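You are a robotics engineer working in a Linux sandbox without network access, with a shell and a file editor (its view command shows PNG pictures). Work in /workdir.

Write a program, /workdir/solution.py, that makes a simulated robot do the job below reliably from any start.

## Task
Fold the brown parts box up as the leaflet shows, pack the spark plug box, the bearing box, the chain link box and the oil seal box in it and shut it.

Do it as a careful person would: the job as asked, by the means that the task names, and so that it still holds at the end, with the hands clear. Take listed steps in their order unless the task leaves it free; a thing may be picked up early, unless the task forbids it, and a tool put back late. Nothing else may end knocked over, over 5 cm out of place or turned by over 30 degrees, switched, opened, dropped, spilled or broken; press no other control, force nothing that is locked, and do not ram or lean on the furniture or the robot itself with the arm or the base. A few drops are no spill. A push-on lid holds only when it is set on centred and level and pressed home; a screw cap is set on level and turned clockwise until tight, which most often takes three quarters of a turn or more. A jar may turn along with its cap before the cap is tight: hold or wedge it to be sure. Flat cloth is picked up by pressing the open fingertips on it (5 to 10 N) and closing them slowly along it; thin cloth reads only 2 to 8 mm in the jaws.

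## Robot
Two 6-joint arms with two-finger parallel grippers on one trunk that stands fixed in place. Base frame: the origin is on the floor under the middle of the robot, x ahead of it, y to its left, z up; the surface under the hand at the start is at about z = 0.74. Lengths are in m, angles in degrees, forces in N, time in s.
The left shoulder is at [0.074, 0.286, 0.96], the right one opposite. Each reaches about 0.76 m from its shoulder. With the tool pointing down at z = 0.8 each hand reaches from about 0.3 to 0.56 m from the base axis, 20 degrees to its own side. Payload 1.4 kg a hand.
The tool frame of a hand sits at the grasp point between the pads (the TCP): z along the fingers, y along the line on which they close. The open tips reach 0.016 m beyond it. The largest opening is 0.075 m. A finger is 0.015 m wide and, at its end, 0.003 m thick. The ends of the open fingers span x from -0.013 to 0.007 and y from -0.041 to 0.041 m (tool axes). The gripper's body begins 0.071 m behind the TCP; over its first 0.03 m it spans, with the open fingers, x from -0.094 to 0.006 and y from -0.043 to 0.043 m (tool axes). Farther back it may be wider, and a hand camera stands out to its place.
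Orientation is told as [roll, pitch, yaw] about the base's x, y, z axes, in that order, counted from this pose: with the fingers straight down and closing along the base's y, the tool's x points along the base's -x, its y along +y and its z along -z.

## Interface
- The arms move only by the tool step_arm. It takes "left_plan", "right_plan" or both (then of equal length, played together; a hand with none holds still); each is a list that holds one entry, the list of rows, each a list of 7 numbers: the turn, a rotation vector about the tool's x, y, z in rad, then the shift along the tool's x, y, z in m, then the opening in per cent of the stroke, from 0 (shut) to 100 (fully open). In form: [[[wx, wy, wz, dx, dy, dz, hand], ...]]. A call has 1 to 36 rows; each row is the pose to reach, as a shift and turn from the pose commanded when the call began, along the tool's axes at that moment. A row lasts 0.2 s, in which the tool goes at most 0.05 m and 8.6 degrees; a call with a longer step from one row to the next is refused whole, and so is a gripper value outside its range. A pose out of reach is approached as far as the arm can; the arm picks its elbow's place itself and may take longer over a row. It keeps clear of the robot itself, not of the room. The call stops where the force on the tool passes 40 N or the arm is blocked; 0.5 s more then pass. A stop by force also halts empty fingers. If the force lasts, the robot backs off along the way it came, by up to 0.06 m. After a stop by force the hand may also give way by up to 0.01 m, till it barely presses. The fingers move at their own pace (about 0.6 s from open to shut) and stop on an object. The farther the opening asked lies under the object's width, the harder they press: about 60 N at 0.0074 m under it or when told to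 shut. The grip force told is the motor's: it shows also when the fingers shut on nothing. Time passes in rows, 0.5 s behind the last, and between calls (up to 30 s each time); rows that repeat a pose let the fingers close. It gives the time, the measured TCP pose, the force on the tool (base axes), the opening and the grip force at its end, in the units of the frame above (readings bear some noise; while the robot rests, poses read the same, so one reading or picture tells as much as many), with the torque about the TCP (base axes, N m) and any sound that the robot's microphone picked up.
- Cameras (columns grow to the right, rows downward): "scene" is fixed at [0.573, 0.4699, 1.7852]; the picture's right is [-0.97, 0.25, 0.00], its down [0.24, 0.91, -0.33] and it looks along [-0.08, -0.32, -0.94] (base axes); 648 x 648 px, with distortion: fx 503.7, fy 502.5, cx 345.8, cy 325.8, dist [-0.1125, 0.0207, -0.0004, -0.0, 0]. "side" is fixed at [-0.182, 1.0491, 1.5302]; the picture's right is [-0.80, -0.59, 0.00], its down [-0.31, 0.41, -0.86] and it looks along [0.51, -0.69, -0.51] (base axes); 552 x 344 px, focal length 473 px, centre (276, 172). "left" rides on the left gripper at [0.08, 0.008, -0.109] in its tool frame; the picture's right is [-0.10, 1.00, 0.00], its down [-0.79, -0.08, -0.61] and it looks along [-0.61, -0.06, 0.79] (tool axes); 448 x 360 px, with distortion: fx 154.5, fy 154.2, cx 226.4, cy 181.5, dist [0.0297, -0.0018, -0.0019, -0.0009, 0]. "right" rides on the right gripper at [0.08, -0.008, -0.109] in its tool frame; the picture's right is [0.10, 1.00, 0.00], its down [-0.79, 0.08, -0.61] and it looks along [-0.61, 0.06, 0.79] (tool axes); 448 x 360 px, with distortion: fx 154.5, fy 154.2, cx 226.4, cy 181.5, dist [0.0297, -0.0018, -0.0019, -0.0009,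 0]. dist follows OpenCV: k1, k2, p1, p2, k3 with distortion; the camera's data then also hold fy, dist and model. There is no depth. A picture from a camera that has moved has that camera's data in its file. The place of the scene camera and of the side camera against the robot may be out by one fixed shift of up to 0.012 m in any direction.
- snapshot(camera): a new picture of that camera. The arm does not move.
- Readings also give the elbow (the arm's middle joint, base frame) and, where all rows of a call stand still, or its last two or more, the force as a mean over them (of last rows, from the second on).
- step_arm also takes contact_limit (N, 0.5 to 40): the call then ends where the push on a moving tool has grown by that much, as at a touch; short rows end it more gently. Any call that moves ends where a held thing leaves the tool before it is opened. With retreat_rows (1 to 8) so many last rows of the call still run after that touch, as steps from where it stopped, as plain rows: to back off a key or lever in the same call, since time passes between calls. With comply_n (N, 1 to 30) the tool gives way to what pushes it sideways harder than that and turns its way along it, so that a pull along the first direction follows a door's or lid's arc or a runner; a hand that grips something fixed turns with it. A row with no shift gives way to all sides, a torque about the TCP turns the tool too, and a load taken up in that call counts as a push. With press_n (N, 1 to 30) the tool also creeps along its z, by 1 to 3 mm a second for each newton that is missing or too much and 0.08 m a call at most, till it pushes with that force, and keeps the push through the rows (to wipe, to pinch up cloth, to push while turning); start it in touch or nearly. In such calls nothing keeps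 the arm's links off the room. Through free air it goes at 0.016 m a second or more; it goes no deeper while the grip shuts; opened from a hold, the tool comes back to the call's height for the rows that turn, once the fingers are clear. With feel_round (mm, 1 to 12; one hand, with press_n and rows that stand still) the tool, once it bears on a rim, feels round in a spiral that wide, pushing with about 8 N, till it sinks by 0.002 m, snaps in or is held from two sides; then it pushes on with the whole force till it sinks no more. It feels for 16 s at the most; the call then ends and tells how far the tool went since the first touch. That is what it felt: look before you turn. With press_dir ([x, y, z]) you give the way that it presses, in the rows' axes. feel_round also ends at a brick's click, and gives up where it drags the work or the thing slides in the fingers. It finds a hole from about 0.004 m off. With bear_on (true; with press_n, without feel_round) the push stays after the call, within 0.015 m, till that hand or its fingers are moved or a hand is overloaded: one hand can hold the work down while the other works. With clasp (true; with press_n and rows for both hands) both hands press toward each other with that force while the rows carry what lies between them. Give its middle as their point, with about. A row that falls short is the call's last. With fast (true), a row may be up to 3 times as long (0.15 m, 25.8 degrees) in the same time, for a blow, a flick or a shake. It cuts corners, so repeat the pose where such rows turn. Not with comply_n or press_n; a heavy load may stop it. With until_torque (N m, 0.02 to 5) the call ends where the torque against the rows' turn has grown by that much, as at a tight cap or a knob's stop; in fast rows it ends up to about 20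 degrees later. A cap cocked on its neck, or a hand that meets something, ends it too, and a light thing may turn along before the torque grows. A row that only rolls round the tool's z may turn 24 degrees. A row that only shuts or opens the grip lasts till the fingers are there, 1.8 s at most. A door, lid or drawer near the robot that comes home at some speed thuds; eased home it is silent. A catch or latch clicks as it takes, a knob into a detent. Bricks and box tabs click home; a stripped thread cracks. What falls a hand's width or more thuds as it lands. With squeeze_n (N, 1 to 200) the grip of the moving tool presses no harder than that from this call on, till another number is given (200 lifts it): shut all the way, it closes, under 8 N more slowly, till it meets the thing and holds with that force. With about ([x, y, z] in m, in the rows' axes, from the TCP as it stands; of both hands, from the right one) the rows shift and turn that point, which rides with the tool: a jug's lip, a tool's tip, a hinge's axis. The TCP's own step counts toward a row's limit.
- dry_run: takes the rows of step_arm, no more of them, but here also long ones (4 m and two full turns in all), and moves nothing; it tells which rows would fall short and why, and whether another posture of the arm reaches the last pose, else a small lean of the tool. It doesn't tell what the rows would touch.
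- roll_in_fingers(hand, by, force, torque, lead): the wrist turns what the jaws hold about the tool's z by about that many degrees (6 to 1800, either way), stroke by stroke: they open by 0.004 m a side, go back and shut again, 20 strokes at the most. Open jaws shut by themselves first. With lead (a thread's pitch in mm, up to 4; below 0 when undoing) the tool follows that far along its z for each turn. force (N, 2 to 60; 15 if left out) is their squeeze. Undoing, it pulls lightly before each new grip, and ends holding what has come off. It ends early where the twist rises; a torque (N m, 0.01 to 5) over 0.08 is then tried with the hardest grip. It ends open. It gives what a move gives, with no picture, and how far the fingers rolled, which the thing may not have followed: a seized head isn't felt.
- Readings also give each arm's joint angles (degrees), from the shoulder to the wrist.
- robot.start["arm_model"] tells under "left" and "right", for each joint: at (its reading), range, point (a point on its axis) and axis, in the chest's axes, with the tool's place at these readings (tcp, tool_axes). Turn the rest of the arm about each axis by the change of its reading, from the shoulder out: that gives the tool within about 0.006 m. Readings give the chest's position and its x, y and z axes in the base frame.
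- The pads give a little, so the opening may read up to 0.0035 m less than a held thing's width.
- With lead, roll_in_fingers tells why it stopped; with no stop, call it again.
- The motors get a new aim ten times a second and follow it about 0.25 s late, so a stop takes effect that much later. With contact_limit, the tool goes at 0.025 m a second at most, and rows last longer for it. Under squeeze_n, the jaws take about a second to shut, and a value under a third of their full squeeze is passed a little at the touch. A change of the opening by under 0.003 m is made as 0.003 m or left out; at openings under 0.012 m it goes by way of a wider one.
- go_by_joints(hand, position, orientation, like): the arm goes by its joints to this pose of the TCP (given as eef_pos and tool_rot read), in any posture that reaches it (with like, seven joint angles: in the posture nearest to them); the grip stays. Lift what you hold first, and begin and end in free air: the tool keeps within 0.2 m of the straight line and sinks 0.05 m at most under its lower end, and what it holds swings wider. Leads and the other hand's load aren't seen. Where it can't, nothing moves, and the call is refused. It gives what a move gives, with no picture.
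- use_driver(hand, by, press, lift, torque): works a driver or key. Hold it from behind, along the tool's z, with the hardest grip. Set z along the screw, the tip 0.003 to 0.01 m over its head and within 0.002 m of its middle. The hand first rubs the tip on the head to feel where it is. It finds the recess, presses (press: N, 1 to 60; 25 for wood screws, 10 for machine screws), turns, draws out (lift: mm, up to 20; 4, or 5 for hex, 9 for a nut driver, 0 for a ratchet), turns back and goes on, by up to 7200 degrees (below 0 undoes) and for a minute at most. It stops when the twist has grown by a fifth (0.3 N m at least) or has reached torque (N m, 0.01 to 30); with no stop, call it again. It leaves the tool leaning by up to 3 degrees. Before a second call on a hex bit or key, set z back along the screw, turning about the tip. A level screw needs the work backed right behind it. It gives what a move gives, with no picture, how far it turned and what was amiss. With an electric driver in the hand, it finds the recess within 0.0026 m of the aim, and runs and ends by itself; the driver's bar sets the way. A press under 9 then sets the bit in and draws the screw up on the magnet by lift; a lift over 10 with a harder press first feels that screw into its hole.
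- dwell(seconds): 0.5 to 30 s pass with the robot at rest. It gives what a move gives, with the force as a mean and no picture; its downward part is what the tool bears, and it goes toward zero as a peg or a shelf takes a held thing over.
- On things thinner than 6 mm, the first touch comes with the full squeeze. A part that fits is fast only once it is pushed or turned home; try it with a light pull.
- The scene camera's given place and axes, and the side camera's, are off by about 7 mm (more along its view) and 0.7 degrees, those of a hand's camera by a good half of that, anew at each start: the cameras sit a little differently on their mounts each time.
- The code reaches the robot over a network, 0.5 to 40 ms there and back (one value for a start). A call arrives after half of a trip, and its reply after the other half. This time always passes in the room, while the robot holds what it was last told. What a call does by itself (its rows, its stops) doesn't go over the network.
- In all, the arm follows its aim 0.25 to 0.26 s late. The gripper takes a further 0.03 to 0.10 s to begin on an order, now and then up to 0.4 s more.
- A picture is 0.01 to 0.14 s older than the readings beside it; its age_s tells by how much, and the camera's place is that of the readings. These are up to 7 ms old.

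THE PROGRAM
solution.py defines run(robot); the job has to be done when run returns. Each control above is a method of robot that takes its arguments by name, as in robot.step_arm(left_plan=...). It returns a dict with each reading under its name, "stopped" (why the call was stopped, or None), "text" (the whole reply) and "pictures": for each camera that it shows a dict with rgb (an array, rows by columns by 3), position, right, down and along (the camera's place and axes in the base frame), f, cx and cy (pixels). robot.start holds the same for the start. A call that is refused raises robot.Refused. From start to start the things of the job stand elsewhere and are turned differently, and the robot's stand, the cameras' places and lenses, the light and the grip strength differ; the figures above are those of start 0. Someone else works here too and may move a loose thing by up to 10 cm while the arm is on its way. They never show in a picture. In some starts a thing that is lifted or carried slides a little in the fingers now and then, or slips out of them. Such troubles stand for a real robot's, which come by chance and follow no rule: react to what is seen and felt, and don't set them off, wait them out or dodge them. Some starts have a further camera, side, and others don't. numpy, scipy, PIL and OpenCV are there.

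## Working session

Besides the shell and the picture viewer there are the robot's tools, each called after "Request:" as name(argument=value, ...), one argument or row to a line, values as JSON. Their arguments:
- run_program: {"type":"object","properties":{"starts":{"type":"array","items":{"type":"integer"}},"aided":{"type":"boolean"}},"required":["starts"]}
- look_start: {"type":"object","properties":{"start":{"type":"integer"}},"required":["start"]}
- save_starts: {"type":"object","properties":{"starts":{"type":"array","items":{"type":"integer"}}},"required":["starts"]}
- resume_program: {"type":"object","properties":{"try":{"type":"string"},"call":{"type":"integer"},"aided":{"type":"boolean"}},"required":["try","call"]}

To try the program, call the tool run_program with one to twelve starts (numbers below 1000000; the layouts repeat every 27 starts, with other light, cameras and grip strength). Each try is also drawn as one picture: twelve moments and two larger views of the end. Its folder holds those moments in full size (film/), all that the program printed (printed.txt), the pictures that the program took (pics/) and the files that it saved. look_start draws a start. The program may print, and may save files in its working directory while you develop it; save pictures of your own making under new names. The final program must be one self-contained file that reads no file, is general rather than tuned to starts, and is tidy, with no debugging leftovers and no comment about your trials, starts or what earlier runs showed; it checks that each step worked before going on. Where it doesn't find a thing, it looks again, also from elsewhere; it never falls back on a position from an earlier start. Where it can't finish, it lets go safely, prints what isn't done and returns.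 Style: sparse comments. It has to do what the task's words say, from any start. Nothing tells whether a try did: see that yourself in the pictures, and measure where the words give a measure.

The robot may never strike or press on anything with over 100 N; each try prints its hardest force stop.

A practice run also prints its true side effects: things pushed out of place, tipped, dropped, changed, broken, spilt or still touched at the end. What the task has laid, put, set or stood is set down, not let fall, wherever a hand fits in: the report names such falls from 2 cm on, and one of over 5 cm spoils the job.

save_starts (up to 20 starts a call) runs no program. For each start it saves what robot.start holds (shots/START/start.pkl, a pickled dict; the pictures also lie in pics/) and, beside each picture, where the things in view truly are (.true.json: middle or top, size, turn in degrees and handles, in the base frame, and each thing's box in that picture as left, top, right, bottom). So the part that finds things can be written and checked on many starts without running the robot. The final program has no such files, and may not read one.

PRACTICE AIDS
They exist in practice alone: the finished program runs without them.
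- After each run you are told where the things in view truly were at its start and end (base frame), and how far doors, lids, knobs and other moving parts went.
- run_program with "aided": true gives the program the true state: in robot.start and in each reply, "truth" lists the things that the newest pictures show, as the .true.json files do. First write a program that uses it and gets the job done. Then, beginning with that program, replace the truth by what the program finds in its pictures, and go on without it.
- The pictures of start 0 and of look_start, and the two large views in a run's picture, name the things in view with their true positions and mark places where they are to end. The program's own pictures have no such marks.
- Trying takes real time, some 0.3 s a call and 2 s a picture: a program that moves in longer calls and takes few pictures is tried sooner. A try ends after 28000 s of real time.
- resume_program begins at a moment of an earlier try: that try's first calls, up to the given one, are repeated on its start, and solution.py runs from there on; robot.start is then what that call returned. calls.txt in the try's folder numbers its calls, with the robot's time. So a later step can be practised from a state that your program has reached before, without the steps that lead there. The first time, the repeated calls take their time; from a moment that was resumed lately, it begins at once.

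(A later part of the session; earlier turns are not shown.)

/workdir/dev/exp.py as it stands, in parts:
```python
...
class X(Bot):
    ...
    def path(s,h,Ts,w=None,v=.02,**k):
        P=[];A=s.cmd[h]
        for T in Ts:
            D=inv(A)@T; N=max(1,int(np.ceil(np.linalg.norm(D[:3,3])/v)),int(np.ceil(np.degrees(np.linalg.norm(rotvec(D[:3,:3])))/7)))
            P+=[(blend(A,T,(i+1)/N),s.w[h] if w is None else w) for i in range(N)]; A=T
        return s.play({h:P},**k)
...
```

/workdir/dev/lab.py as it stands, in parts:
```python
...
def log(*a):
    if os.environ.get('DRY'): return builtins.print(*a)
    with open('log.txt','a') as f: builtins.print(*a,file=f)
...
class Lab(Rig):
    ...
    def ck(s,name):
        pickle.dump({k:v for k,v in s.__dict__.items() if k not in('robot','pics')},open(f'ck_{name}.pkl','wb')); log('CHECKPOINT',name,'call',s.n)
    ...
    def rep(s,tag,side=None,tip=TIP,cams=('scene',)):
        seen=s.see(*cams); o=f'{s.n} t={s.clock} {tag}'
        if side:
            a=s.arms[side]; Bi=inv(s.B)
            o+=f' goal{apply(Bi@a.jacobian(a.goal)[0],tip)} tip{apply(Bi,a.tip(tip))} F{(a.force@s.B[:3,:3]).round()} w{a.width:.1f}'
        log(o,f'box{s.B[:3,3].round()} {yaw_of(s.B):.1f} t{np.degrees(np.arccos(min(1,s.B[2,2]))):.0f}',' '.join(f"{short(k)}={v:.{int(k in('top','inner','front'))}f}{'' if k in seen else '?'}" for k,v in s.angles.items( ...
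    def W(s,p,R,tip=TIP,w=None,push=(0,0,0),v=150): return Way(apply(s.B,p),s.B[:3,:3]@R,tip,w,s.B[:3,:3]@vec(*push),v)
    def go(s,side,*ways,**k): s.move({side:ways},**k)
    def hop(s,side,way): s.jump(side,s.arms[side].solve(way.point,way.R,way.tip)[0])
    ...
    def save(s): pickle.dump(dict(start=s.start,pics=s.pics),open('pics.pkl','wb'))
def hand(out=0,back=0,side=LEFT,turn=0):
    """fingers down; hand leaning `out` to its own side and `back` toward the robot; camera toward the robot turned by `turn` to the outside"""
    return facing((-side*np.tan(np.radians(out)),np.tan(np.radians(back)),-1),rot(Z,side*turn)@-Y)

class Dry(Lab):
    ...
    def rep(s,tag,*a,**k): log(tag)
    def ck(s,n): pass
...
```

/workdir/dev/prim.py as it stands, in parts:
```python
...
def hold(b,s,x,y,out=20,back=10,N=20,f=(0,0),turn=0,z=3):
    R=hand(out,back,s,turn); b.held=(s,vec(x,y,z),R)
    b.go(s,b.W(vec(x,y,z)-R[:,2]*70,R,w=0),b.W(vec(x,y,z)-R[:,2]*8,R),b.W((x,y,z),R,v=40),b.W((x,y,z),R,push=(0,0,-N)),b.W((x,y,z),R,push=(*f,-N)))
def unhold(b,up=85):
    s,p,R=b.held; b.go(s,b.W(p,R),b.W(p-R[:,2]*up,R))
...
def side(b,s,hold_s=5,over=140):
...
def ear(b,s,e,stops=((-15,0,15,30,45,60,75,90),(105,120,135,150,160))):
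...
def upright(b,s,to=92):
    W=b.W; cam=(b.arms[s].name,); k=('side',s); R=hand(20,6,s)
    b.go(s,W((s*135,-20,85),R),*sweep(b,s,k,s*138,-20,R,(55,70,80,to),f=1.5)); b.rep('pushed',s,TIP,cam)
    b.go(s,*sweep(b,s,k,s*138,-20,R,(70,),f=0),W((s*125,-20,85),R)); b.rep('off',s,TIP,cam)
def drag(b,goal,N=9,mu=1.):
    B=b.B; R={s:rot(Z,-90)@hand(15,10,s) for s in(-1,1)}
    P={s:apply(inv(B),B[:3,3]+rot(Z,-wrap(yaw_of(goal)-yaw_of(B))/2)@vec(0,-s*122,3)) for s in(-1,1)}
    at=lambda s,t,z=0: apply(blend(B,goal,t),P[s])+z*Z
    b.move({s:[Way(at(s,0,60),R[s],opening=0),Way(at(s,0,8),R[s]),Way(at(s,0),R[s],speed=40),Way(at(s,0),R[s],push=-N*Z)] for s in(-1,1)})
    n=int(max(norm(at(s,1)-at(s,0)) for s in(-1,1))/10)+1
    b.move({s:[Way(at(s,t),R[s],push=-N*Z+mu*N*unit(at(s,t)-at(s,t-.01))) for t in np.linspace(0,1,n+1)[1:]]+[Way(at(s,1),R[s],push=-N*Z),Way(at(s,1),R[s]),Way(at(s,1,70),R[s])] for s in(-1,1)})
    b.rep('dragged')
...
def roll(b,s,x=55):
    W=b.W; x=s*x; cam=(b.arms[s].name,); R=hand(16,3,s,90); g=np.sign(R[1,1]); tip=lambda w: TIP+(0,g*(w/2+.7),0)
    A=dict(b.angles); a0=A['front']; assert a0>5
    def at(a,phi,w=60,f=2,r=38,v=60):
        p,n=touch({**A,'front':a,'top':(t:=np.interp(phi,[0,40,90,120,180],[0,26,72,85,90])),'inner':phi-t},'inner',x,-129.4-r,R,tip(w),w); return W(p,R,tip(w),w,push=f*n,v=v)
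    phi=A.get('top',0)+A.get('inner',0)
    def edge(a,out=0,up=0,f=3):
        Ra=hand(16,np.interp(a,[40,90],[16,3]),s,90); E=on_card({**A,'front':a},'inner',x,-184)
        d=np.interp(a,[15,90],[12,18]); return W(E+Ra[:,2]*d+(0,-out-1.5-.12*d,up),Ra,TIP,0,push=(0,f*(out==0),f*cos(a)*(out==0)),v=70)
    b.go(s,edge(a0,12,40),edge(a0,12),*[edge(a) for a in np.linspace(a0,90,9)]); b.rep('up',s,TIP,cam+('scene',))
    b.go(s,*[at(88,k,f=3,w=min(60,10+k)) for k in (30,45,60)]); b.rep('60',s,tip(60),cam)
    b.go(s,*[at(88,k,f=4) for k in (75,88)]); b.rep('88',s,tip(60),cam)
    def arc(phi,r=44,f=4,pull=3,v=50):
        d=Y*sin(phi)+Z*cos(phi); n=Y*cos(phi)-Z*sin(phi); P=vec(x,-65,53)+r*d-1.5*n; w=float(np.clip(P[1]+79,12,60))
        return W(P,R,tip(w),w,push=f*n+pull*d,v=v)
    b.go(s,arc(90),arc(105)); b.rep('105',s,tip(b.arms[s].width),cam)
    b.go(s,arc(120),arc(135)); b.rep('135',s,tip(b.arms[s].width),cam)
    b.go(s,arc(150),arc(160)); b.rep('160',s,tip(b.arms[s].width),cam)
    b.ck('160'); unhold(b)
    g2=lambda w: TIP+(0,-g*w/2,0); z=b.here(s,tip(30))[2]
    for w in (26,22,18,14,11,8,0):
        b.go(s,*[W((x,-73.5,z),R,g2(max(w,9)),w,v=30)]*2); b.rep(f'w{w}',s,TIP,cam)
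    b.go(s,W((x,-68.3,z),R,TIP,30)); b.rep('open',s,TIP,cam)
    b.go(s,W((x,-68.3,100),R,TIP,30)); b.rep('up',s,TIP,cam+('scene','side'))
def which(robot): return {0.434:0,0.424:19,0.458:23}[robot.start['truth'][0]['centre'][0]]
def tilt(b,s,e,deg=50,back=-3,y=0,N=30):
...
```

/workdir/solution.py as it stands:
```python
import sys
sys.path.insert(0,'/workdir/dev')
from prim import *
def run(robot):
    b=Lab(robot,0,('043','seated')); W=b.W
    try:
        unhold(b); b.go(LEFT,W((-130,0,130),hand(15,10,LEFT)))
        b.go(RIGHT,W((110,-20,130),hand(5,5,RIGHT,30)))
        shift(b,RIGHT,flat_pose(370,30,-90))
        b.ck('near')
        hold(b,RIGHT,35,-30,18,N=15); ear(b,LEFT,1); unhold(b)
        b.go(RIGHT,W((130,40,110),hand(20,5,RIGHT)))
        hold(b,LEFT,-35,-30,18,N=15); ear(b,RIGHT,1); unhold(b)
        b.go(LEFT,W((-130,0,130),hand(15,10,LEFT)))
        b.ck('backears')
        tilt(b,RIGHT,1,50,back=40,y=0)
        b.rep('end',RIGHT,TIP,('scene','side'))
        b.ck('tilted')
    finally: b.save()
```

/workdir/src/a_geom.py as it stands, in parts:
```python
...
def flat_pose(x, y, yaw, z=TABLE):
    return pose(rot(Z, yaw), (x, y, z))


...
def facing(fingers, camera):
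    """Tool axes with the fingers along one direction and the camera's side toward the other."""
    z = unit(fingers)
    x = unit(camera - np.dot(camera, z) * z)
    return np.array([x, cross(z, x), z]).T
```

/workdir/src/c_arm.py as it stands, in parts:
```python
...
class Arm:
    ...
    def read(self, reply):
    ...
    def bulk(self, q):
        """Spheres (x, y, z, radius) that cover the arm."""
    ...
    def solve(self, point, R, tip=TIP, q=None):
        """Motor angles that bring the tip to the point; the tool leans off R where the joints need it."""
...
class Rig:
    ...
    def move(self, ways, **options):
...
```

```bash
cd /workdir; for r in 018_start0 018_start19 018_start23 019_start19 020_start0 020_start19; do echo == $r; cat runs/$r/log.txt runs/$r/printed.txt 2>/dev/null | cut -c1-170 | tail -9; done; cat runs/034_start0/solution.py; python - <<'E'
import json,glob
for n in range(27):
    t=json.load(open(glob.glob(f'/workdir/shots/{n}/pics/*scene.true.json')[0]))
    t=t if isinstance(t,list) else t['things']
    b=[x for x in t if x['name']=='brown parts box'][0]; print(n,b['centre'][:2],b['yaw'],end=' | ')
E
```

```text
== 018_start0
trial 1 12 30 15
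33 t=25.4 down goal[153.3  -0.6   0. ] tip[157.5  -2.7  -0.2] F[ 0.  1. 11.] w29.6 box[435.  37. 740.] -107.7 t0 Ls=9
35 t=26.7 in goal[148.5  -0.   -0.2] tip[144.6  -4.    1. ] F[ 9. -1.  3.] w30.4 box[435.  37. 740.] -107.7 t0 Ls=9
37 t=27.4 lift0 goal[148.5  -0.   -0.2] tip[144.   -3.9   2.5] F[12. -4.  2.] w30.4 box[435.  37. 740.] -107.7 t0 Ls=9
39 t=28.2 lift4 goal[148.4  -0.    3.4] tip[143.8  -3.8   5.3] F[ 8.  1. -6.] w30.4 box[435.  37. 740.] -107.7 t0 Rs=3 Ls=9
41 t=28.9 lift8 goal[148.  -0.   7.] tip[136.   -4.1  11.2] F[ 0.  1. -4.] w29.6 box[435.  37. 740.] -107.7 t0 Ls=9
43 t=29.7 lift12 goal[147.4  -0.   10.6] tip[120.7   0.1  18.4] F[-1.  1. -4.] w29.6 box[435.  37. 740.] -107.7 t0 Ls=9
45 t=31.5 off goal[150.  -0.  90.] tip[148.3   2.4  89.4] F[-3.  5. -1.] w29.6 box[435.  37. 740.] -107.7 t0 Ls=9
CHECKPOINT sides call 46
== 018_start19
trial 1 12 0 15
33 t=26.0 down goal[153.7  -0.2   0. ] tip[158.2  -1.9  -1.5] F[0. 0. 8.] w0.0 box[425.  47. 740.] -103.9 t0 Ls=5
35 t=27.4 in goal[148.5  -0.   -1.5] tip[146.3  -3.2  -0.3] F[12. -3.  6.] w0.0 box[425.  47. 740.] -103.9 t0 Ls=5
37 t=28.1 lift0 goal[148.5  -0.   -1.5] tip[146.2  -3.1   0.3] F[ 3.  8. -2.] w0.0 box[425.  47. 740.] -103.9 t0 Ls=5
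39 t=29.0 lift4 goal[148.4  -0.    2.1] tip[145.8  -2.5   5.9] F[ 8. -1. -2.] w0.0 box[425.  47. 740.] -103.9 t0 Rs=6 Ls=5
41 t=29.8 lift8 goal[148.   -0.    5.7] tip[145.7  -2.5   7.3] F[ 8.  1. -6.] w0.0 box[425.  47. 740.] -103.9 t0 Rs=7 Ls=5
43 t=30.5 lift12 goal[147.4  -0.    9.3] tip[132.8  -4.   15.4] F[-1.  0. -4.] w0.0 box[425.  47. 740.] -103.9 t0 Ls=5
45 t=32.3 off goal[150.  -0.  90.] tip[147.7   2.3  89.4] F[-0. -0. -2.] w0.0 box[425.  47. 740.] -103.9 t0 Ls=5
CHECKPOINT sides call 46
== 018_start23
22 t=15.9 off goal[-150.   -0.   90.] tip[-147.6    1.6   86.3] F[ 0. -1. -3.] w29.4 box[458.  84. 740.] -101.6 t0 
trial 1 22 30 15
27 t=23.4 down goal[154.3   0.2   0. ] tip[156.8  -2.2  -0.6] F[ 4. -4. 10.] w29.4 box[459.  86. 740.] -101.9 t0 
29 t=24.7 in goal[148.3  -0.   -0.6] tip[144.2  -2.5   0.7] F[7. 0. 6.] w30.1 box[459.  85. 740.] -101.9 t0 
31 t=25.5 lift0 goal[148.5  -0.   -0.6] tip[143.7  -2.5   1.9] F[ 9. -5. -1.] w30.1 box[459.  85. 740.] -101.9 t0 
33 t=26.5 lift4 goal[148.4  -0.    3.1] tip[143.1  -1.9   6.7] F[ 8. -2. -4.] w30.1 box[459.  85. 740.] -101.9 t0 Rs=6
35 t=27.2 lift8 goal[148.   -0.    6.7] tip[127.4  -2.9  17.1] F[-0.  1. -4.] w29.8 box[459.  85. 740.] -101.9 t0 
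37 t=29.0 off goal[150.  -0.  90.] tip[149.4   1.9  88.6] F[-1.  0. -3.] w29.8 box[459.  85. 740.] -101.9 t0 
CHECKPOINT sides call 38
== 019_start19
75 t=74.6 in goal[-148.     0.    -1.3] tip[-142.2   -0.4   -0.8] F[-10.  -0.  15.] w30.2 box[425.  45. 740.] -103.9 t0 
77 t=78.6 lift goal[-133.1    0.    35.5] tip[-109.9   -6.7   36.3] F[-0.  0. -3.] w30.0 box[425.  46. 740.] -103.9 t0 
79 t=80.4 rest goal[-158.    -0.    61.3] tip[-155.1   -0.1   60.6] F[ 2. -8.  1.] w30.0 box[425.  46. 740.] -103.9 t0 
81 t=82.0 under goal[-143.8    0.4    6. ] tip[-144.2   -0.     5.3] F[-3.  8. -3.] w30.0 box[425.  46. 740.] -103.8 t0 
83 t=84.3 90 goal[-99.5   0.   41.5] tip[-92.2  -1.5  43.6] F[-2.  8. -2.] w30.0 box[425.  46. 740.] -103.8 t0 
85 t=86.0 138 goal[-68.6   0.1  30.5] tip[-65.7  -1.3  29.4] F[-2. -6.  2.] w30.0 box[425.  46. 740.] -103.7 t0 
89 t=93.1 off goal[-135.   -0.   75.] tip[-135.5    0.7   73.4] F[ 0.  1. -3.] w30.0 box[425.  46. 740.] -103.7 t0 
93 t=95.4 sides box[425.  46. 740.] -103.7 t0 
CHECKPOINT sides call 93
== 020_start0
47 t=40.1 lift30 goal[-141.1   -0.    23.3] tip[-132.3    0.1   21.5] F[-17.   7.   0.] w31.6 box[434.  36. 740.] -107.8 t0 Rs=32 Ls=26
49 t=41.2 lift40 goal[-136.    -0.    30.7] tip[-128.3    0.2   28.2] F[-17.   2.   3.] w31.2 box[434.  36. 740.] -107.8 t0 Rs=32 Ls=35
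51 t=42.4 lift50 goal[-129.6   -0.    37. ] tip[-120.     0.8   38. ] F[-15.   2.   8.] w31.2 box[434.  36. 740.] -107.8 t0 Rs=32 Ls=51
53 t=44.6 off goal[-158.   -0.   80.] tip[-160.8    0.1   78.2] F[-1.  2. -3.] w30.4 box[434.  36. 740.] -107.8 t0 Rs=32 Ls=23
57 t=51.1 pressed goal[ 2.4 29.1  3. ] tip[ 2.3 24.5 -0.7] F[ 2.  5. 16.] w0.0 box[436.  38. 740.] -107.8 t0 Rs=32 Ls=23
59 t=51.9 drag5 goal[-0. 30.  3.] tip[-1.2 25.4 -0.5] F[ 3. -7. 14.] w0.0 box[436.  38. 740.] -107.8 t0 Rs=32 Ls=23
61 t=52.7 drag10 goal[-0. 30.  3.] tip[-2.5 25.3 -1. ] F[ 9.  4. 17.] w0.0 box[436.  38. 740.] -107.8 t0 Rs=32 Ls=23
63 t=53.5 drag15 goal[ 6.9 29.   3. ] tip[-2.6 24.9 -1. ] F[ 8.  3. 14.] w0.0 box[439.  44. 740.] -108.2 t0 Rs=31 Ls=23
65 t=54.2 drag20 goal[16.7 28.   3. ] tip[-3.4 25.4 -1.2] F[ 8.  2. 15.] w0.0 box[443.  53. 740.] -108.2 t0 Rs=31 Ls=23
== 020_start19
47 t=46.7 lift30 goal[-117.5 -121.1   30.9] tip[-117.9 -119.7   32.9] F[ 3. -4. -3.] w30.4 box[425.  45. 740.] -104.1 t0 Rfe=22 Lfe=31
49 t=47.9 lift40 goal[-118.  -114.7   39.6] tip[-118.  -112.7   41.4] F[ 1. -2. -3.] w30.2 box[425.  45. 740.] -104.1 t0 Rfe=22 Lfe=41
51 t=49.1 lift50 goal[-118.  -107.2   47.1] tip[-118.  -104.1   49.8] F[-1. -4. -1.] w30.2 box[425.  45. 740.] -104.1 t0 Rfe=22 Lfe=53
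53 t=50.8 off goal[-118. -139.   80.] tip[-117.1 -136.2   80.2] F[ 0.  6. -1.] w30.0 box[425.  45. 740.] -104.1 t0 Rfe=22 Lfe=23
57 t=59.1 pressed goal[ 0.4 29.1  3. ] tip[-0.1 26.   0.5] F[ 2.  6. 15.] w0.0 box[426.  46. 740.] -104.1 t0 Rfe=22 Lfe=23
59 t=59.9 drag5 goal[-0. 30.  3.] tip[-2.3 26.9  1. ] F[ 2. -5. 14.] w0.0 box[426.  46. 740.] -104.1 t0 Rfe=22 Lfe=23
61 t=60.6 drag10 goal[-0. 30.  3.] tip[-3.6 26.6  0.3] F[ 6. -1. 17.] w0.0 box[426.  46. 740.] -104.1 t0 Rfe=22 Lfe=23
63 t=61.4 drag15 goal[ 3.  29.7  3. ] tip[-3.3 26.8  0.6] F[10.  3. 17.] w0.0 box[427.  48. 740.] -104.1 t0 Rfe=22 Lfe=23
65 t=62.2 drag20 goal[ 9.5 28.9  3. ] tip[-4.4 26.7  0.6] F[ 8. -0. 15.] w0.0 box[430.  55. 740.] -104.3 t0 Rfe=22 Lfe=23
import sys
sys.path.insert(0,'/workdir/dev')
from prim import *
def seq(b):
    side(b,RIGHT,3,165); unhold(b); side(b,LEFT,3,165); b.ck('sides')
    unhold(b,40); hold(b,RIGHT,35,45,18,N=15)
    ear(b,LEFT,-1); upright(b,LEFT); unhold(b)
    b.move({RIGHT:[b.W((150,-60,100),hand(10,10,RIGHT))],LEFT:[b.W((-70,10,100),hand(20,10,LEFT))]})
    hold(b,LEFT,-35,45,18,N=15); ear(b,RIGHT,-1); upright(b,RIGHT); b.ck('ears')
    unhold(b,100); b.go(LEFT,b.W((-170,0,130),hand(15,10,LEFT)))
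    tilt(b,RIGHT,-1); b.expect(front=18)
    b.go(RIGHT,b.W((130,-110,110),hand(14,5,RIGHT,45)),b.W((55,-195,90),hand(14,5,RIGHT,90)))
    hold(b,LEFT,-48,20,26,N=25,turn=0); b.ck('lifted')
    roll(b,RIGHT); b.ck('rolled')
def run(robot):
    b=Lab(robot,0)
    try:
        for s in (LEFT,RIGHT): b.hop(s,b.W((s*150,0,130),hand(10,10,s)))
        drag(b,flat_pose(470,52,-82))
        seq(b)
    finally: b.save()
0 [0.434, 0.036] -108.0 | 1 [0.382, 0.021] -78.0 | 2 [0.522, 0.152] 30.0 | 3 [0.398, 0.111] -75.0 | 4 [0.429, 0.095] -72.0 | 5 [0.436, 0.222] -100.0 | 6 [0.481, 0.172] -90.0 | 7 [0.458, 0.233] -99.0 | 8 [0.42, 0.176] 23.0 | 9 [0.494, 0.107] 2.0 | 10 [0.438, 0.142] -123.0 | 11 [0.404, 0.118] -10.0 | 12 [0.408, 0.23] -157.0 | 13 [0.463, 0.1] 17.0 | 14 [0.437, 0.197] -14.0 | 15 [0.366, 0.126] -62.0 | 16 [0.454, 0.242] -172.0 | 17 [0.405, 0.166] -83.0 | 18 [0.52, 0.133] 4.0 | 19 [0.424, 0.046] -104.0 | 20 [0.475, 0.203] -5.0 | 21 [0.449, 0.241] 2.0 | 22 [0.407, 0.189] -120.0 | 23 [0.458, 0.084] -102.0 | 24 [0.42, 0.266] -108.0 | 25 [0.439, 0.12] -65.0 | 26 [0.444, 0.197] -102.0 | 
```

```bash
cd /workdir; cat > solution.py <<'E'
import sys
sys.path.insert(0,'/workdir/dev')
from prim import *
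def run(robot):
    b=Lab(robot,which(robot))
    try:
        for s in (LEFT,RIGHT): b.hop(s,b.W((s*150,0,130),hand(10,10,s)))
        drag(b,flat_pose(470,52,-82))
        side(b,RIGHT,1,165); unhold(b); side(b,LEFT,1,178); b.ck('sides')
        unhold(b,40); hold(b,RIGHT,35,45,18,N=15)
        ear(b,LEFT,-1); upright(b,LEFT); unhold(b)
        b.move({RIGHT:[b.W((150,-60,100),hand(10,10,RIGHT))],LEFT:[b.W((-70,10,100),hand(20,10,LEFT))]})
        hold(b,LEFT,-35,45,18,N=15); ear(b,RIGHT,-1); upright(b,RIGHT); b.ck('ears')
        unhold(b,100); b.go(LEFT,b.W((-170,0,130),hand(15,10,LEFT)))
        tilt(b,RIGHT,-1,60); b.ck('tilted')
    except Failed as e: log(e)
    finally: b.save()
E
```

```text
(no output)
```

Request:
run_program(
  starts=[19,23],
  aided=true,
)

```text
start 19: the program ran to its end; ended at 126 s after 74 calls; force stops 0; side effects: none; picture: runs/045_start19/film.png
truly, at the start (base frame, m): brown parts box middle [0.424, 0.046, 0.741], turned -104.0 degrees; spark plug box middle [0.445, -0.265, 0.76], turned -101.0 degrees; brown parts box inside top [0.426, 0.045, 0.743], turned -104.0 degrees; bearing box middle [0.43, -0.349, 0.758], turned -101.0 degrees; chain link box middle [0.559, -0.286, 0.758], turned -101.0 degrees; oil seal box middle [0.544, -0.37, 0.757], turned -101.0 degrees; brown parts box inner wall middle [0.274, 0.083, 0.741], turned to -0.0 degrees (shut 90.0, open 0.0); brown parts box wall top middle [0.302, 0.076, 0.741], turned to -0.0 degrees (shut 90.0, open 0.0); brown parts box front wall middle [0.33, 0.069, 0.741], turned to -0.0 degrees (shut 90.0, open 0.0); brown parts box right front ear middle [0.3, -0.049, 0.741], turned to -0.0 degrees (shut 90.0, open 0.0); brown parts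 box right side middle [0.395, -0.073, 0.741], turned to 0.0 degrees (shut 90.0, open 0.0); brown parts box left front ear middle [0.359, 0.188, 0.741], turned to -0.0 degrees (shut 90.0, open 0.0); brown parts box left side middle [0.454, 0.164, 0.741], turned to 0.0 degrees (shut 90.0, open 0.0); brown parts box back wall middle [0.519, 0.022, 0.741], turned to -0.0 degrees (shut 90.0, open 0.0); brown parts box right back ear middle [0.489, -0.096, 0.741], turned to 0.0 degrees (shut 90.0, open 0.0); brown parts box left back ear middle [0.548, 0.141, 0.741], turned to 0.0 degrees (shut 90.0, open 0.0)
truly, at the end (base frame, m): brown parts box middle [0.473, 0.054, 0.742], turned -93.0 degrees; spark plug box middle [0.445, -0.265, 0.76], turned -101.0 degrees; brown parts box inside top [0.475, 0.054, 0.743], turned -93.0 degrees; bearing box middle [0.43, -0.349, 0.758], turned -101.0 degrees; chain link box middle [0.559, -0.286, 0.758], turned -101.0 degrees; oil seal box middle [0.544, -0.37, 0.757], turned -101.0 degrees; brown parts box right side middle [0.468, -0.046, 0.767], turned to 82.0 degrees (shut 90.0, open 0.0); brown parts box right front ear middle [0.4, -0.014, 0.771], turned to 86.8 degrees (shut 90.0, open 0.0); brown parts box right back ear middle [0.561, -0.064, 0.765], turned to -28.7 degrees (shut 90.0, open 0.0); brown parts box left side middle [0.477, 0.152, 0.767], turned to 86.2 degrees (shut 90.0, open 0.0); brown parts box left front ear middle [0.406, 0.126, 0.769], turned to 86.3 degrees (shut 90.0, open 0.0); brown parts box back wall middle [0.57, 0.05, 0.742], turned to 0.0 degrees (shut 90.0, open 0.0); brown parts box front wall middle [0.377, 0.059, 0.749], turned to 16.7 degrees (shut 90.0, open 0.0); brown parts box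 left back ear middle [0.569, 0.166, 0.766], turned to -38.1 degrees (shut 90.0, open 0.0); brown parts box wall top middle [0.349, 0.06, 0.757], turned to 1.0 degrees (shut 90.0, open 0.0); brown parts box inner wall middle [0.322, 0.061, 0.766], turned to 1.1 degrees (shut 90.0, open 0.0)
truly, parts that move: brown parts box inner wall turns from 90 (shut) to 0 (open) degrees: -0 at the start, -0 to 1.1 on the way, 1.1 at the end; brown parts box wall top turns from 90 (shut) to 0 (open) degrees: -0 at the start, -0 to 1.4 on the way, 1 at the end; brown parts box front wall turns from 90 (shut) to 0 (open) degrees: -0 at the start, -0 to 44.2 on the way, 16.7 at the end; brown parts box right front ear turns from 90 (shut) to 0 (open) degrees: -0 at the start, -55.8 to 157 on the way, 86.8 at the end; brown parts box right side turns from 90 (shut) to 0 (open) degrees: 0 at the start, 0 to 154.5 on the way, 82 at the end; brown parts box left front ear turns from 90 (shut) to 0 (open) degrees: -0 at the start, -78 to 156.4 on the way, 86.3 at the end; brown parts box left side turns from 90 (shut) to 0 (open) degrees: 0 at the start, 0 to 160.9 on the way, 86.2 at the end; brown parts box back wall turns from 90 (shut) to 0 (open) degrees: -0 at the start, -1.3 to -0 on the way, 0 at the end

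start 23: the program ran to its end; ended at 92 s after 51 calls; force stops 1, the hardest at 64 N; side effects: pk box is still touched; picture: runs/045_start23/film.png
truly, at the start (base frame, m): brown parts box middle [0.458, 0.084, 0.741], turned -102.0 degrees; spark plug box middle [0.504, -0.324, 0.76], turned 45.0 degrees; brown parts box inside top [0.46, 0.084, 0.743], turned -102.0 degrees; bearing box middle [0.564, -0.264, 0.758], turned 45.0 degrees; chain link box middle [0.422, -0.242, 0.758], turned 45.0 degrees; oil seal box middle [0.482, -0.182, 0.757], turned 45.0 degrees; brown parts box right front ear middle [0.338, -0.015, 0.741], turned to -0.0 degrees (shut 90.0, open 0.0); brown parts box inner wall middle [0.307, 0.116, 0.741], turned to -0.0 degrees (shut 90.0, open 0.0); brown parts box wall top middle [0.335, 0.11, 0.741], turned to -0.0 degrees (shut 90.0, open 0.0); brown parts box front wall middle [0.363, 0.104, 0.741], turned to -0.0 degrees (shut 90.0, open 0.0); brown parts box right side middle [0.434, -0.035, 0.741], turned to 0.0 degrees (shut 90.0, open 0.0); brown parts box left front ear middle [0.388, 0.224, 0.741], turned to -0.0 degrees (shut 90.0, open 0.0); brown parts box right back ear middle [0.528, -0.055, 0.741], turned to 0.0 degrees (shut 90.0, open 0.0); brown parts box left side middle [0.483, 0.204, 0.741], turned to 0.0 degrees (shut 90.0, open 0.0); brown parts box back wall middle [0.554, 0.064, 0.741], turned to -0.0 degrees (shut 90.0, open 0.0); order board middle [0.495, -0.251, 0.744], turned 45.0 degrees
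truly, at the end (base frame, m): brown parts box middle [0.474, 0.053, 0.741], turned -88.0 degrees; spark plug box middle [0.503, -0.319, 0.76], turned 45.0 degrees; brown parts box inside top [0.476, 0.053, 0.743], turned -88.0 degrees; bearing box middle [0.564, -0.26, 0.758], turned 45.0 degrees; chain link box middle [0.422, -0.236, 0.758], turned 45.0 degrees; oil seal box middle [0.483, -0.177, 0.757], turned 45.0 degrees; brown parts box right front ear middle [0.38, -0.072, 0.742], turned to 0.1 degrees (shut 90.0, open 0.0); brown parts box left side middle [0.471, 0.151, 0.767], turned to 86.1 degrees (shut 90.0, open 0.0); brown parts box back wall middle [0.571, 0.056, 0.741], turned to 0.0 degrees (shut 90.0, open 0.0); brown parts box left back ear middle [0.561, 0.171, 0.766], turned to -37.7 degrees (shut 90.0, open 0.0); brown parts box left front ear middle [0.403, 0.12, 0.769], turned to 88.2 degrees (shut 90.0, open 0.0); brown parts box right side middle [0.478, -0.069, 0.742], turned to 0.0 degrees (shut 90.0, open 0.0); brown parts box front wall middle [0.377, 0.05, 0.742], turned to 0.0 degrees (shut 90.0, open 0.0); brown parts box lid middle [0.663, 0.059, 0.742], turned to -0.0 degrees (shut 90.0, open 0.0); brown parts box left lid wing middle [0.663, 0.17, 0.742], turned to 0.0 degrees (shut 90.0, open 0.0); brown parts box wall top middle [0.348, 0.049, 0.742], turned to -0.0 degrees (shut 90.0, open 0.0)
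truly, parts that move: brown parts box right front ear turns from 90 (shut) to 0 (open) degrees: -0 at the start, -0 to 0.1 on the way, 0.1 at the end; brown parts box inner wall turns from 90 (shut) to 0 (open) degrees: -0 at the start, -0 to -0 on the way, -0 at the end; brown parts box wall top turns from 90 (shut) to 0 (open) degrees: -0 at the start, -0 to -0 on the way, -0 at the end; brown parts box front wall turns from 90 (shut) to 0 (open) degrees: -0 at the start, -0 to -0 on the way, 0 at the end; brown parts box right side turns from 90 (shut) to 0 (open) degrees: 0 at the start, 0 to 0 on the way, 0 at the end; brown parts box left front ear turns from 90 (shut) to 0 (open) degrees: -0 at the start, -77.3 to 158 on the way, 88.2 at the end; brown parts box right back ear turns from 90 (shut) to 0 (open) degrees: 0 at the start, 0 to 0 on the way, 0 at the end; brown parts box left side turns from 90 (shut) to 0 (open) degrees: 0 at the start, 0 to 160.7 on the way, 86.1 at the end
```

```bash
cd /workdir; dev/ll | sed -E 's/ t=[0-9.]*//; s/ goal.* w[0-9.]+//' | cut -c1-150
```

```text
== 045_start19
5 dragged box[456.  49. 740.] -90.9 t0 
  seat [153.8  -1.4  -0.2]
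10 lift40 box[456.  49. 740.] -91.0 t0 Rs=39
12 off box[456.  49. 740.] -91.0 t0 Rs=14
14 138 box[456.  49. 740.] -91.0 t0 Rfe=-22 Rs=146 Rbe=-22
18 off box[456.  48. 740.] -91.2 t0 Rfe=-28 Rs=82 Rbe=-28
  seat [-146.5    0.3   -1.4]
24 lift40 box[456.  49. 740.] -91.2 t0 Rfe=-28 Rs=81 Ls=40 Rbe=-28
26 off box[456.  49. 740.] -91.2 t0 Rfe=-28 Rs=81 Ls=16 Rbe=-28
28 138 box[456.  49. 740.] -91.2 t0 Rfe=-28 Rs=81 Lfe=-35 Ls=150 Rbe=-28 Lbe=-35
32 off box[456.  49. 740.] -91.0 t0 Rfe=-28 Rs=81 Lfe=-38 Ls=86 Rbe=-28 Lbe=-38
CHECKPOINT sides call 32
37 ear90 box[456.  50. 740.] -91.0 t0 Rfe=-28? Rs=81 Lfe=92 Ls=84 Rbe=-28 Lbe=-38?
39 ear160 box[456.  50. 740.] -90.9 t0 Rfe=-28? Rs=81 Lfe=156 Ls=82 Rbe=-28 Lbe=-38
43 off box[456.  50. 740.] -90.9 t0 Rfe=-28? Rs=81 Lfe=87 Ls=82 Rbe=-28 Lbe=-38?
45 pushed box[456.  50. 740.] -90.9 t0 Rfe=-28? Rs=81 Lfe=87 Ls=90 Rbe=-28 Lbe=-38
47 off box[456.  50. 740.] -90.9 t0 Rfe=-28 Rs=81 Lfe=87 Ls=86 Rbe=-28 Lbe=-38
53 ear90 box[456.  50. 740.] -90.9 t0 Rfe=90 Rs=80 Lfe=87 Ls=86 Rbe=-28? Lbe=-38
55 ear160 box[456.  50. 740.] -90.9 t0 Rfe=156 Rs=80 Lfe=87 Ls=86 Rbe=-28 Lbe=-38
59 off box[456.  50. 740.] -90.9 t0 Rfe=88 Rs=80 Lfe=87 Ls=86 Rbe=-28? Lbe=-38
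61 pushed box[456.  50. 740.] -90.9 t0 Rfe=88 Rs=90 Lfe=87 Ls=86 Rbe=-28 Lbe=-38
63 off box[456.  50. 740.] -91.1 t0 Rfe=88 Rs=82 Lfe=87 Ls=86 Rbe=-28 Lbe=-38
CHECKPOINT ears call 63
68 grip box[461.  47. 740.] -92.2 t0 Rfe=88 Rs=89 Lfe=87 Ls=86 Rbe=-28 Lbe=-38
71 tilted box[400.  45. 790.] -90.9 t44 front=44.2 Rfe=88 Rs=91 Lfe=87? Ls=86 Rbe=-28 Lbe=-38
   lean off right [0, 0, 0, 0, 0, 0, 1, 1, 5]
74 down box[473.  54. 740.] -92.6 t0 front=16.7 Rfe=87 Rs=82 Lfe=86 Ls=86 Rbe=-29 Lbe=-38
CHECKPOINT tilted call 74
== 045_start23
5 dragged box[473.  53. 740.] -88.1 t0 
  seat [156.   -2.6   4.8]
10 lift40 box[473.  52. 740.] -88.3 t0 
12 off box[473.  52. 740.] -88.3 t0 
14 138 box[473.  52. 740.] -88.3 t0 
18 off box[473.  52. 740.] -88.3 t0 
  seat [-152.4   -1.    -1.2]
24 lift40 box[474.  52. 740.] -88.5 t0 Ls=39
26 off box[474.  52. 740.] -88.5 t0 Ls=17
28 138 box[474.  52. 740.] -88.3 t0 Lfe=-34 Ls=150 Lbe=-33
32 off box[474.  53. 740.] -88.1 t0 Lfe=-38 Ls=86 Lbe=-38
CHECKPOINT sides call 32
37 ear90 box[474.  53. 740.] -88.3 t0 Lfe=96 Ls=83 Lbe=-38?
39 ear160 box[474.  53. 740.] -88.3 t0 Lfe=157 Ls=82 Lbe=-38
43 off box[474.  53. 740.] -88.3 t0 Lfe=88 Ls=82 Lbe=-38?
45 pushed box[474.  53. 740.] -88.3 t0 Lfe=88 Ls=92 Lbe=-38
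47 off box[474.  53. 740.] -88.3 t0 Lfe=88 Ls=86 Lbe=-38
   # 51 ['stops so far: 1, the hardest at 64 N', 'stopped in row 6 (right hand): the force on the tool passed its limit at 64 N (the readings are from
the arm stopped: stopped in row 6 (right hand): the force on the tool passed its limit at 64 N (the readings are from after the stop); the commanded p
```

```bash
cd /workdir; python - <<'E'
s=open('dev/prim.py').read()
a=s.index("    b.ck('160'); unhold(b)"); e=s.index("def which")
s=s[:a]+'''    b.go(s,arc(170),arc(180)); b.rep('180',s,tip(b.arms[s].width),cam); b.ck('180')
    rock(b,s,x)
def rock(b,s,x):
    W=b.W; cam=(b.arms[s].name,); R=hand(16,2,s,90)
    for a in (0,6,-6,-12,-18,0):
        b.go(s,*[W((x,-68.5,10),rot(X,a)@R,TIP,0)]*(3 if a else 4),squeeze_n=200); b.rep(f'rock{a}',s,TIP,cam)
    b.go(s,W((x,-68,10),R,TIP,30),squeeze_n=200); b.rep('open',s,TIP,cam)
    b.go(s,W((x,-68,100),R,TIP,30)); b.rep('up',s,TIP,cam+('scene',))
'''+s[e:]
open('dev/prim.py','w').write(s)
E
cat > solution.py <<'E'
import sys
sys.path.insert(0,'/workdir/dev')
from prim import *
def run(robot):
    b=Lab(robot,19,('045','tilted'))
    try:
        b.go(RIGHT,b.W((130,-110,110),hand(14,5,RIGHT,45)),b.W((55,-195,90),hand(14,5,RIGHT,90)))
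        hold(b,LEFT,-36,20,22,N=30,turn=0); b.ck('lifted')
        roll(b,RIGHT); b.ck('rolled')
    except Failed as e: log(e)
    finally: b.save()
E
```

```text
(no output)
```

Request:
resume_program(
  try="045_start19",
  call=74,
  aided=true,
)

```text
start 19: the program ran to its end; ended at 157 s after 34 calls; force stops 0; side effects: pk box is still touched; picture: runs/046_start19/film.png
truly, at the start (base frame, m): brown parts box middle [0.424, 0.046, 0.741], turned -104.0 degrees; spark plug box middle [0.445, -0.265, 0.76], turned -101.0 degrees; brown parts box inside top [0.426, 0.045, 0.743], turned -104.0 degrees; bearing box middle [0.43, -0.349, 0.758], turned -101.0 degrees; chain link box middle [0.559, -0.286, 0.758], turned -101.0 degrees; oil seal box middle [0.544, -0.37, 0.757], turned -101.0 degrees; brown parts box inner wall middle [0.274, 0.083, 0.741], turned to -0.0 degrees (shut 90.0, open 0.0); brown parts box wall top middle [0.302, 0.076, 0.741], turned to -0.0 degrees (shut 90.0, open 0.0); brown parts box front wall middle [0.33, 0.069, 0.741], turned to -0.0 degrees (shut 90.0, open 0.0); brown parts box right front ear middle [0.3, -0.049, 0.741], turned to -0.0 degrees (shut 90.0, open 0.0); brown parts box right side middle [0.395, -0.073, 0.741], turned to 0.0 degrees (shut 90.0, open 0.0); brown parts box left front ear middle [0.359, 0.188, 0.741], turned to -0.0 degrees (shut 90.0, open 0.0); brown parts box left side middle [0.454, 0.164, 0.741], turned to 0.0 degrees (shut 90.0, open 0.0); brown parts box back wall middle [0.519, 0.022, 0.741], turned to -0.0 degrees (shut 90.0, open 0.0); brown parts box right back ear middle [0.489, -0.096, 0.741], turned to 0.0 degrees (shut 90.0, open 0.0);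 brown parts box left back ear middle [0.548, 0.141, 0.741], turned to 0.0 degrees (shut 90.0, open 0.0)
truly, at the end (base frame, m): brown parts box middle [0.501, 0.044, 0.741], turned -86.0 degrees; spark plug box middle [0.445, -0.265, 0.76], turned -101.0 degrees; brown parts box inside top [0.503, 0.044, 0.743], turned -86.0 degrees; bearing box middle [0.43, -0.349, 0.758], turned -101.0 degrees; chain link box middle [0.559, -0.286, 0.758], turned -101.0 degrees; oil seal box middle [0.544, -0.37, 0.757], turned -101.0 degrees; brown parts box left side middle [0.494, 0.141, 0.767], turned to 89.3 degrees (shut 90.0, open 0.0); brown parts box wall top middle [0.433, 0.039, 0.793], turned to 74.6 degrees (shut 90.0, open 0.0); brown parts box left front ear middle [0.428, 0.107, 0.767], turned to 89.6 degrees (shut 90.0, open 0.0); brown parts box right front ear middle [0.438, -0.028, 0.767], turned to 89.6 degrees (shut 90.0, open 0.0); brown parts box inner wall middle [0.436, 0.04, 0.769], turned to 104.3 degrees (shut 90.0, open 0.0); brown parts box back wall middle [0.598, 0.051, 0.742], turned to 0.0 degrees (shut 90.0, open 0.0); brown parts box front wall middle [0.429, 0.039, 0.767], turned to 89.7 degrees (shut 90.0, open 0.0); brown parts box left back ear middle [0.583, 0.165, 0.767], turned to -38.1 degrees (shut 90.0, open 0.0); brown parts box right side middle [0.508, -0.052, 0.767], turned to 89.3 degrees (shut 90.0, open 0.0); brown parts box right back ear middle [0.602, -0.059, 0.767], turned to -28.5 degrees (shut 90.0, open 0.0)
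truly, parts that move: brown parts box inner wall turns from 90 (shut) to 0 (open) degrees: -0 at the start, -0 to 110.6 on the way, 104.3 at the end; brown parts box wall top turns from 90 (shut) to 0 (open) degrees: -0 at the start, -0 to 96.3 on the way, 74.6 at the end; brown parts box front wall turns from 90 (shut) to 0 (open) degrees: -0 at the start, -0 to 90.9 on the way, 89.7 at the end; brown parts box right front ear turns from 90 (shut) to 0 (open) degrees: -0 at the start, -55.8 to 157 on the way, 89.6 at the end; brown parts box right side turns from 90 (shut) to 0 (open) degrees: 0 at the start, 0 to 154.5 on the way, 89.3 at the end; brown parts box left front ear turns from 90 (shut) to 0 (open) degrees: -0 at the start, -78 to 156.4 on the way, 89.6 at the end; brown parts box left side turns from 90 (shut) to 0 (open) degrees: 0 at the start, 0 to 160.9 on the way, 89.3 at the end; brown parts box back wall turns from 90 (shut) to 0 (open) degrees: -0 at the start, -1.3 to 3.7 on the way, 0 at the end
```

```bash
cd /workdir; dev/ll | sed -E 's/ t=[0-9.]*//; s/ [RL]be=[-0-9?]+//g; s/ +/ /g' | cut -c1-190
```

```text
== 046_start19
CHECKPOINT lifted call 76
79 up goal[ 49.6 -74.5 96.6] tip[ 50.8 -90.7 97.1] F[ 3. -13. 4.] w0.0 box[473. 54. 740.] -92.4 t0 inner=10.1 top=10.8 front=68.5 Rfe=87 Rs=82 Lfe=87 Ls=86
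81 60 goal[ 52.5 -46.1 80.4] tip[ 52. -48.8 81.5] F[ 5. -7. 5.] w60.4 box[478. 53. 740.] -89.7 t0 inner=13.6 top=24.5 front=90.6 Rfe=92 Rs=82 Lfe=91 Ls=86
83 88 goal[ 55. -29.5 60.9] tip[ 52.8 -33.8 59.1] F[ 4. -9. 4.] w60.2 box[478. 53. 740.] -89.7 t0 inner=16.6 top=66.8 front=90.9 Rfe=98 Rs=85 Lfe=98 Ls=86
85 105 goal[ 55. -22. 43.1] tip[ 52.4 -27.2 41.5] F[-0. -1. 6.] w57.2 box[478. 53. 740.] -89.7 t0 inner=45.3 top=67.0 front=90.6 Rfe=95 Rs=86 Lfe=95 Ls=86
87 135 goal[ 55. -33. 22.9] tip[ 51. -32.1 21.8] F[1. 1. 6.] w45.8 box[478. 53. 740.] -89.7 t0 inner=48.9 top=86.1 front=90.2 Rfe=93 Rs=89 Lfe=93 Ls=89
89 160 goal[ 55. -48.7 12.2] tip[ 51.2 -46.1 11.3] F[-3. 8. 1.] w30.2 box[478. 53. 740.] -89.7 t0 inner=61.4 top=96.3 front=88.8 Rfe=90 Rs=90 Lfe=90 Ls=90
91 180 goal[ 55. -62.6 9. ] tip[ 52.5 -55.6 10.3] F[-3. 7. 3.] w17.3 box[478. 53. 740.] -89.7 t0 inner=90.6 top=78.0 front=88.9 Rfe=90 Rs=90 Lfe=90 Ls=90
CHECKPOINT 180 call 91
93 rock0 goal[ 55. -68.4 10. ] tip[ 53.3 -65.2 10.6] F[ 3. -5. 0.] w9.7 box[478. 53. 740.] -89.8 t0 inner=108.7 top=69.8 front=89.8 Rfe=90 Rs=90 Lfe=90 Ls=90
95 rock6 goal[ 52.8 -63.7 10.2] tip[ 51.8 -66.3 11.6] F[-9. 14. -0.] w10.2 box[475. 49. 743.] -91.2 t2 inner=110.6 top=68.9 front=89.8 Rfe=90 Rs=90 Lfe=90 Ls=90
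97 rock-6 goal[ 54.4 -67.3 9.6] tip[ 53. -67.5 9.7] F[ 5. -8. 3.] w8.6 box[474. 48. 740.] -91.7 t0 inner=104.8 top=75.6 front=90.4 Rfe=90 Rs=90 Lfe=90 Ls=90
 SOUND 98 step_arm heard: click, click
 # 98 ['heard: click, click'] [array([-2., 3., 28.]), array([-16., -7., 10.])]
99 rock-12 goal[ 49.6 -76.5 5. ] tip[ 52.4 -74.2 9.7] F[ 6. -17. 10.] w10.6 box[480. 46. 742.] -89.3 t2 inner=100.0 top=80.5 front=90.6 Rfe=90 Rs=90 Lfe=90 Ls=90 back=2
101 rock-18 goal[ 50.8 -90.7 3.9] tip[ 52.5 -87. 11.2] F[ -1. -15. 12.] w14.5 box[499. 46. 745.] -86.8 t4 inner=92.4 top=88.2 front=90.6 Rfe=90 Rs=90 Lfe=90 Ls=90 back=4
103 rock0 goal[ 52. -69.8 19.3] tip[ 51.5 -70.5 13.8] F[-6. 9. -9.] w8.6 box[501. 44. 740.] -85.9 t0 inner=105.7 top=74.6 front=90.4 Rfe=90 Rs=89 Lfe=90 Ls=89
105 open goal[ 55. -68. 10.] tip[ 55.5 -67.3 9.9] F[-0. 1. -3.] w30.2 box[501. 44. 740.] -85.9 t0 inner=104.3 top=74.6 front=89.7 Rfe=90 Rs=89 Lfe=90 Ls=89
108 up goal[ 55. -68. 100.] tip[ 53.3 -64.1 100.8] F[-0. 1. -2.] w30.2 box[501. 44. 740.] -85.9 t0 inner=104.3 top=74.6 front=89.7 Rfe=90 Rs=89 Lfe=90 Ls=89
CHECKPOINT rolled call 108
```

```bash
cd /workdir; cat > /tmp/ik.py <<'E'
import os; os.environ['DRY']='1'
import sys; sys.path[:0]=['/workdir','/workdir/dev']
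from prim import *
b=Dry(flat_pose(360,20,-90)); a=b.arms[1]; print(a.low,a.high)
def t(tag,p,R,q=None):
    w=b.W(p,R); best=None
    for q0 in ([q] if q is not None else [a.q,a.q+(0,0,0,0,0,100),a.q-(0,0,0,0,0,100),a.q+(-30,30,0,-40,-50,0)]):
        r=a.solve(w.point,w.R,TIP,q0)
        if best is None or r[1]+r[2]<best[1]+best[2]: best=r
    S=a.bulk(best[0]); print(tag,np.round(p),best[0].round(),'miss %.0f lean %.0f'%best[1:],'minX %.0f minz %.0f'%((S[:len(HAND),0]-S[:len(HAND),3]).min(),(S[:,2]-S[:,3]).min()-740)); return best[0]
for ph in (-35,-20,0,30,60,75,90,105):
    P=vec(45,140,160) if ph<0 else vec(45,110,175)
    t(f'pitch{ph}',P,rot(X,ph)@facing(-Z,X))
for ph in (-45,0,45,90,120):
  for out in (90,70):
    t(f'side{out} cam tip {ph}',vec(60,140-ph/3,175),rot(X,ph)@facing((-sin(out),0,-cos(out)),Z))
for ph in (-45,0,45,90,120):
    t(f'side cam hinge {ph}',vec(60,140-ph/3,175),rot(X,ph)@facing((-1,0,0),-Z))
E
python /tmp/ik.py
```

```text
[-144.  -84.    6.  -84.    6. -114.] [169. 114. 160.  84. 174. 114.]
pitch-35 [ 45. 140. 160.] [ 30.  63.  22.  84.  72. -57.] miss 0 lean 40 minX 454 minz 157
pitch-20 [ 45. 140. 160.] [ 33.  63.  22.  84.  80. -58.] miss 0 lean 28 minX 446 minz 157
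pitch0 [ 45. 110. 175.] [ 38.  57.  31.  84.  90. -53.] miss 0 lean 8 minX 411 minz 172
pitch30 [ 45. 110. 175.] [ 45.  36.  75.  47. 111. -49.] miss 0 lean 0 minX 347 minz 171
pitch60 [ 45. 110. 175.] [ 52.  28. 109.  -4. 133. -58.] miss 0 lean 0 minX 281 minz 169
pitch75 [ 45. 110. 175.] [ 54.  33. 120. -38. 141. -70.] miss 0 lean 0 minX 263 minz 156
pitch90 [ 45. 110. 175.] [ 55.  46. 122. -78. 145. -90.] miss 0 lean 0 minX 257 minz 129
pitch105 [ 45. 110. 175.] [ 55.  50. 120. -84. 147. -93.] miss 0 lean 13 minX 259 minz 121
side90 cam tip -45 [ 60. 155. 175.] [  9.  65.  62.  73.   6. 114.] miss 0 lean 12 minX 441 minz 90
side70 cam tip -45 [ 60. 155. 175.] [  9.  66.  55.  82.  15. 114.] miss 0 lean 0 minX 448 minz 108
side90 cam tip 0 [ 60. 140. 175.] [  9.  56.  86.  14.   6. 114.] miss 0 lean 9 minX 466 minz 86
side70 cam tip 0 [ 60. 140. 175.] [  9.  46.  91.  20.  22. 114.] miss 0 lean 1 minX 455 minz 116
side90 cam tip 45 [ 60. 125. 175.] [  9.  55.  99. -43.   9. 114.] miss 0 lean 3 minX 402 minz 86
side70 cam tip 45 [ 60. 125. 175.] [ 10.  41. 113. -33.  28. 105.] miss 0 lean 0 minX 369 minz 108
side90 cam tip 90 [ 60. 110. 175.] [ 10.  54. 102. -64.  10.  88.] miss 0 lean 0 minX 358 minz 130
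side70 cam tip 90 [ 60. 110. 175.] [ 11.  47. 121. -77.  31.  90.] miss 0 lean 0 minX 315 minz 129
side90 cam tip 120 [ 60. 100. 175.] [ 10.  48. 107. -64.  10.  59.] miss 0 lean 0 minX 360 minz 109
side70 cam tip 120 [ 60. 100. 175.] [ 11.  45. 122. -84.  28.  67.] miss 0 lean 7 minX 322 minz 103
side cam hinge -45 [ 60. 155. 175.] [  9.  53.  92. -54.   9.  44.] miss 0 lean 0 minX 430 minz 90
side cam hinge 0 [ 60. 140. 175.] [ 10.  44. 108. -60.  10.  -1.] miss 0 lean 0 minX 454 minz 64
side cam hinge 45 [ 60. 125. 175.] [ 11.  40. 121. -71.  11. -46.] miss 0 lean 0 minX 390 minz 90
side cam hinge 90 [ 60. 110. 175.] [ 12.  44. 128. -81.  12. -90.] miss 0 lean 0 minX 371 minz 129
side cam hinge 120 [ 60. 100. 175.] [  12.   48.  126.  -84.    9. -114.] miss 0 lean 7 minX 361 minz 99
```

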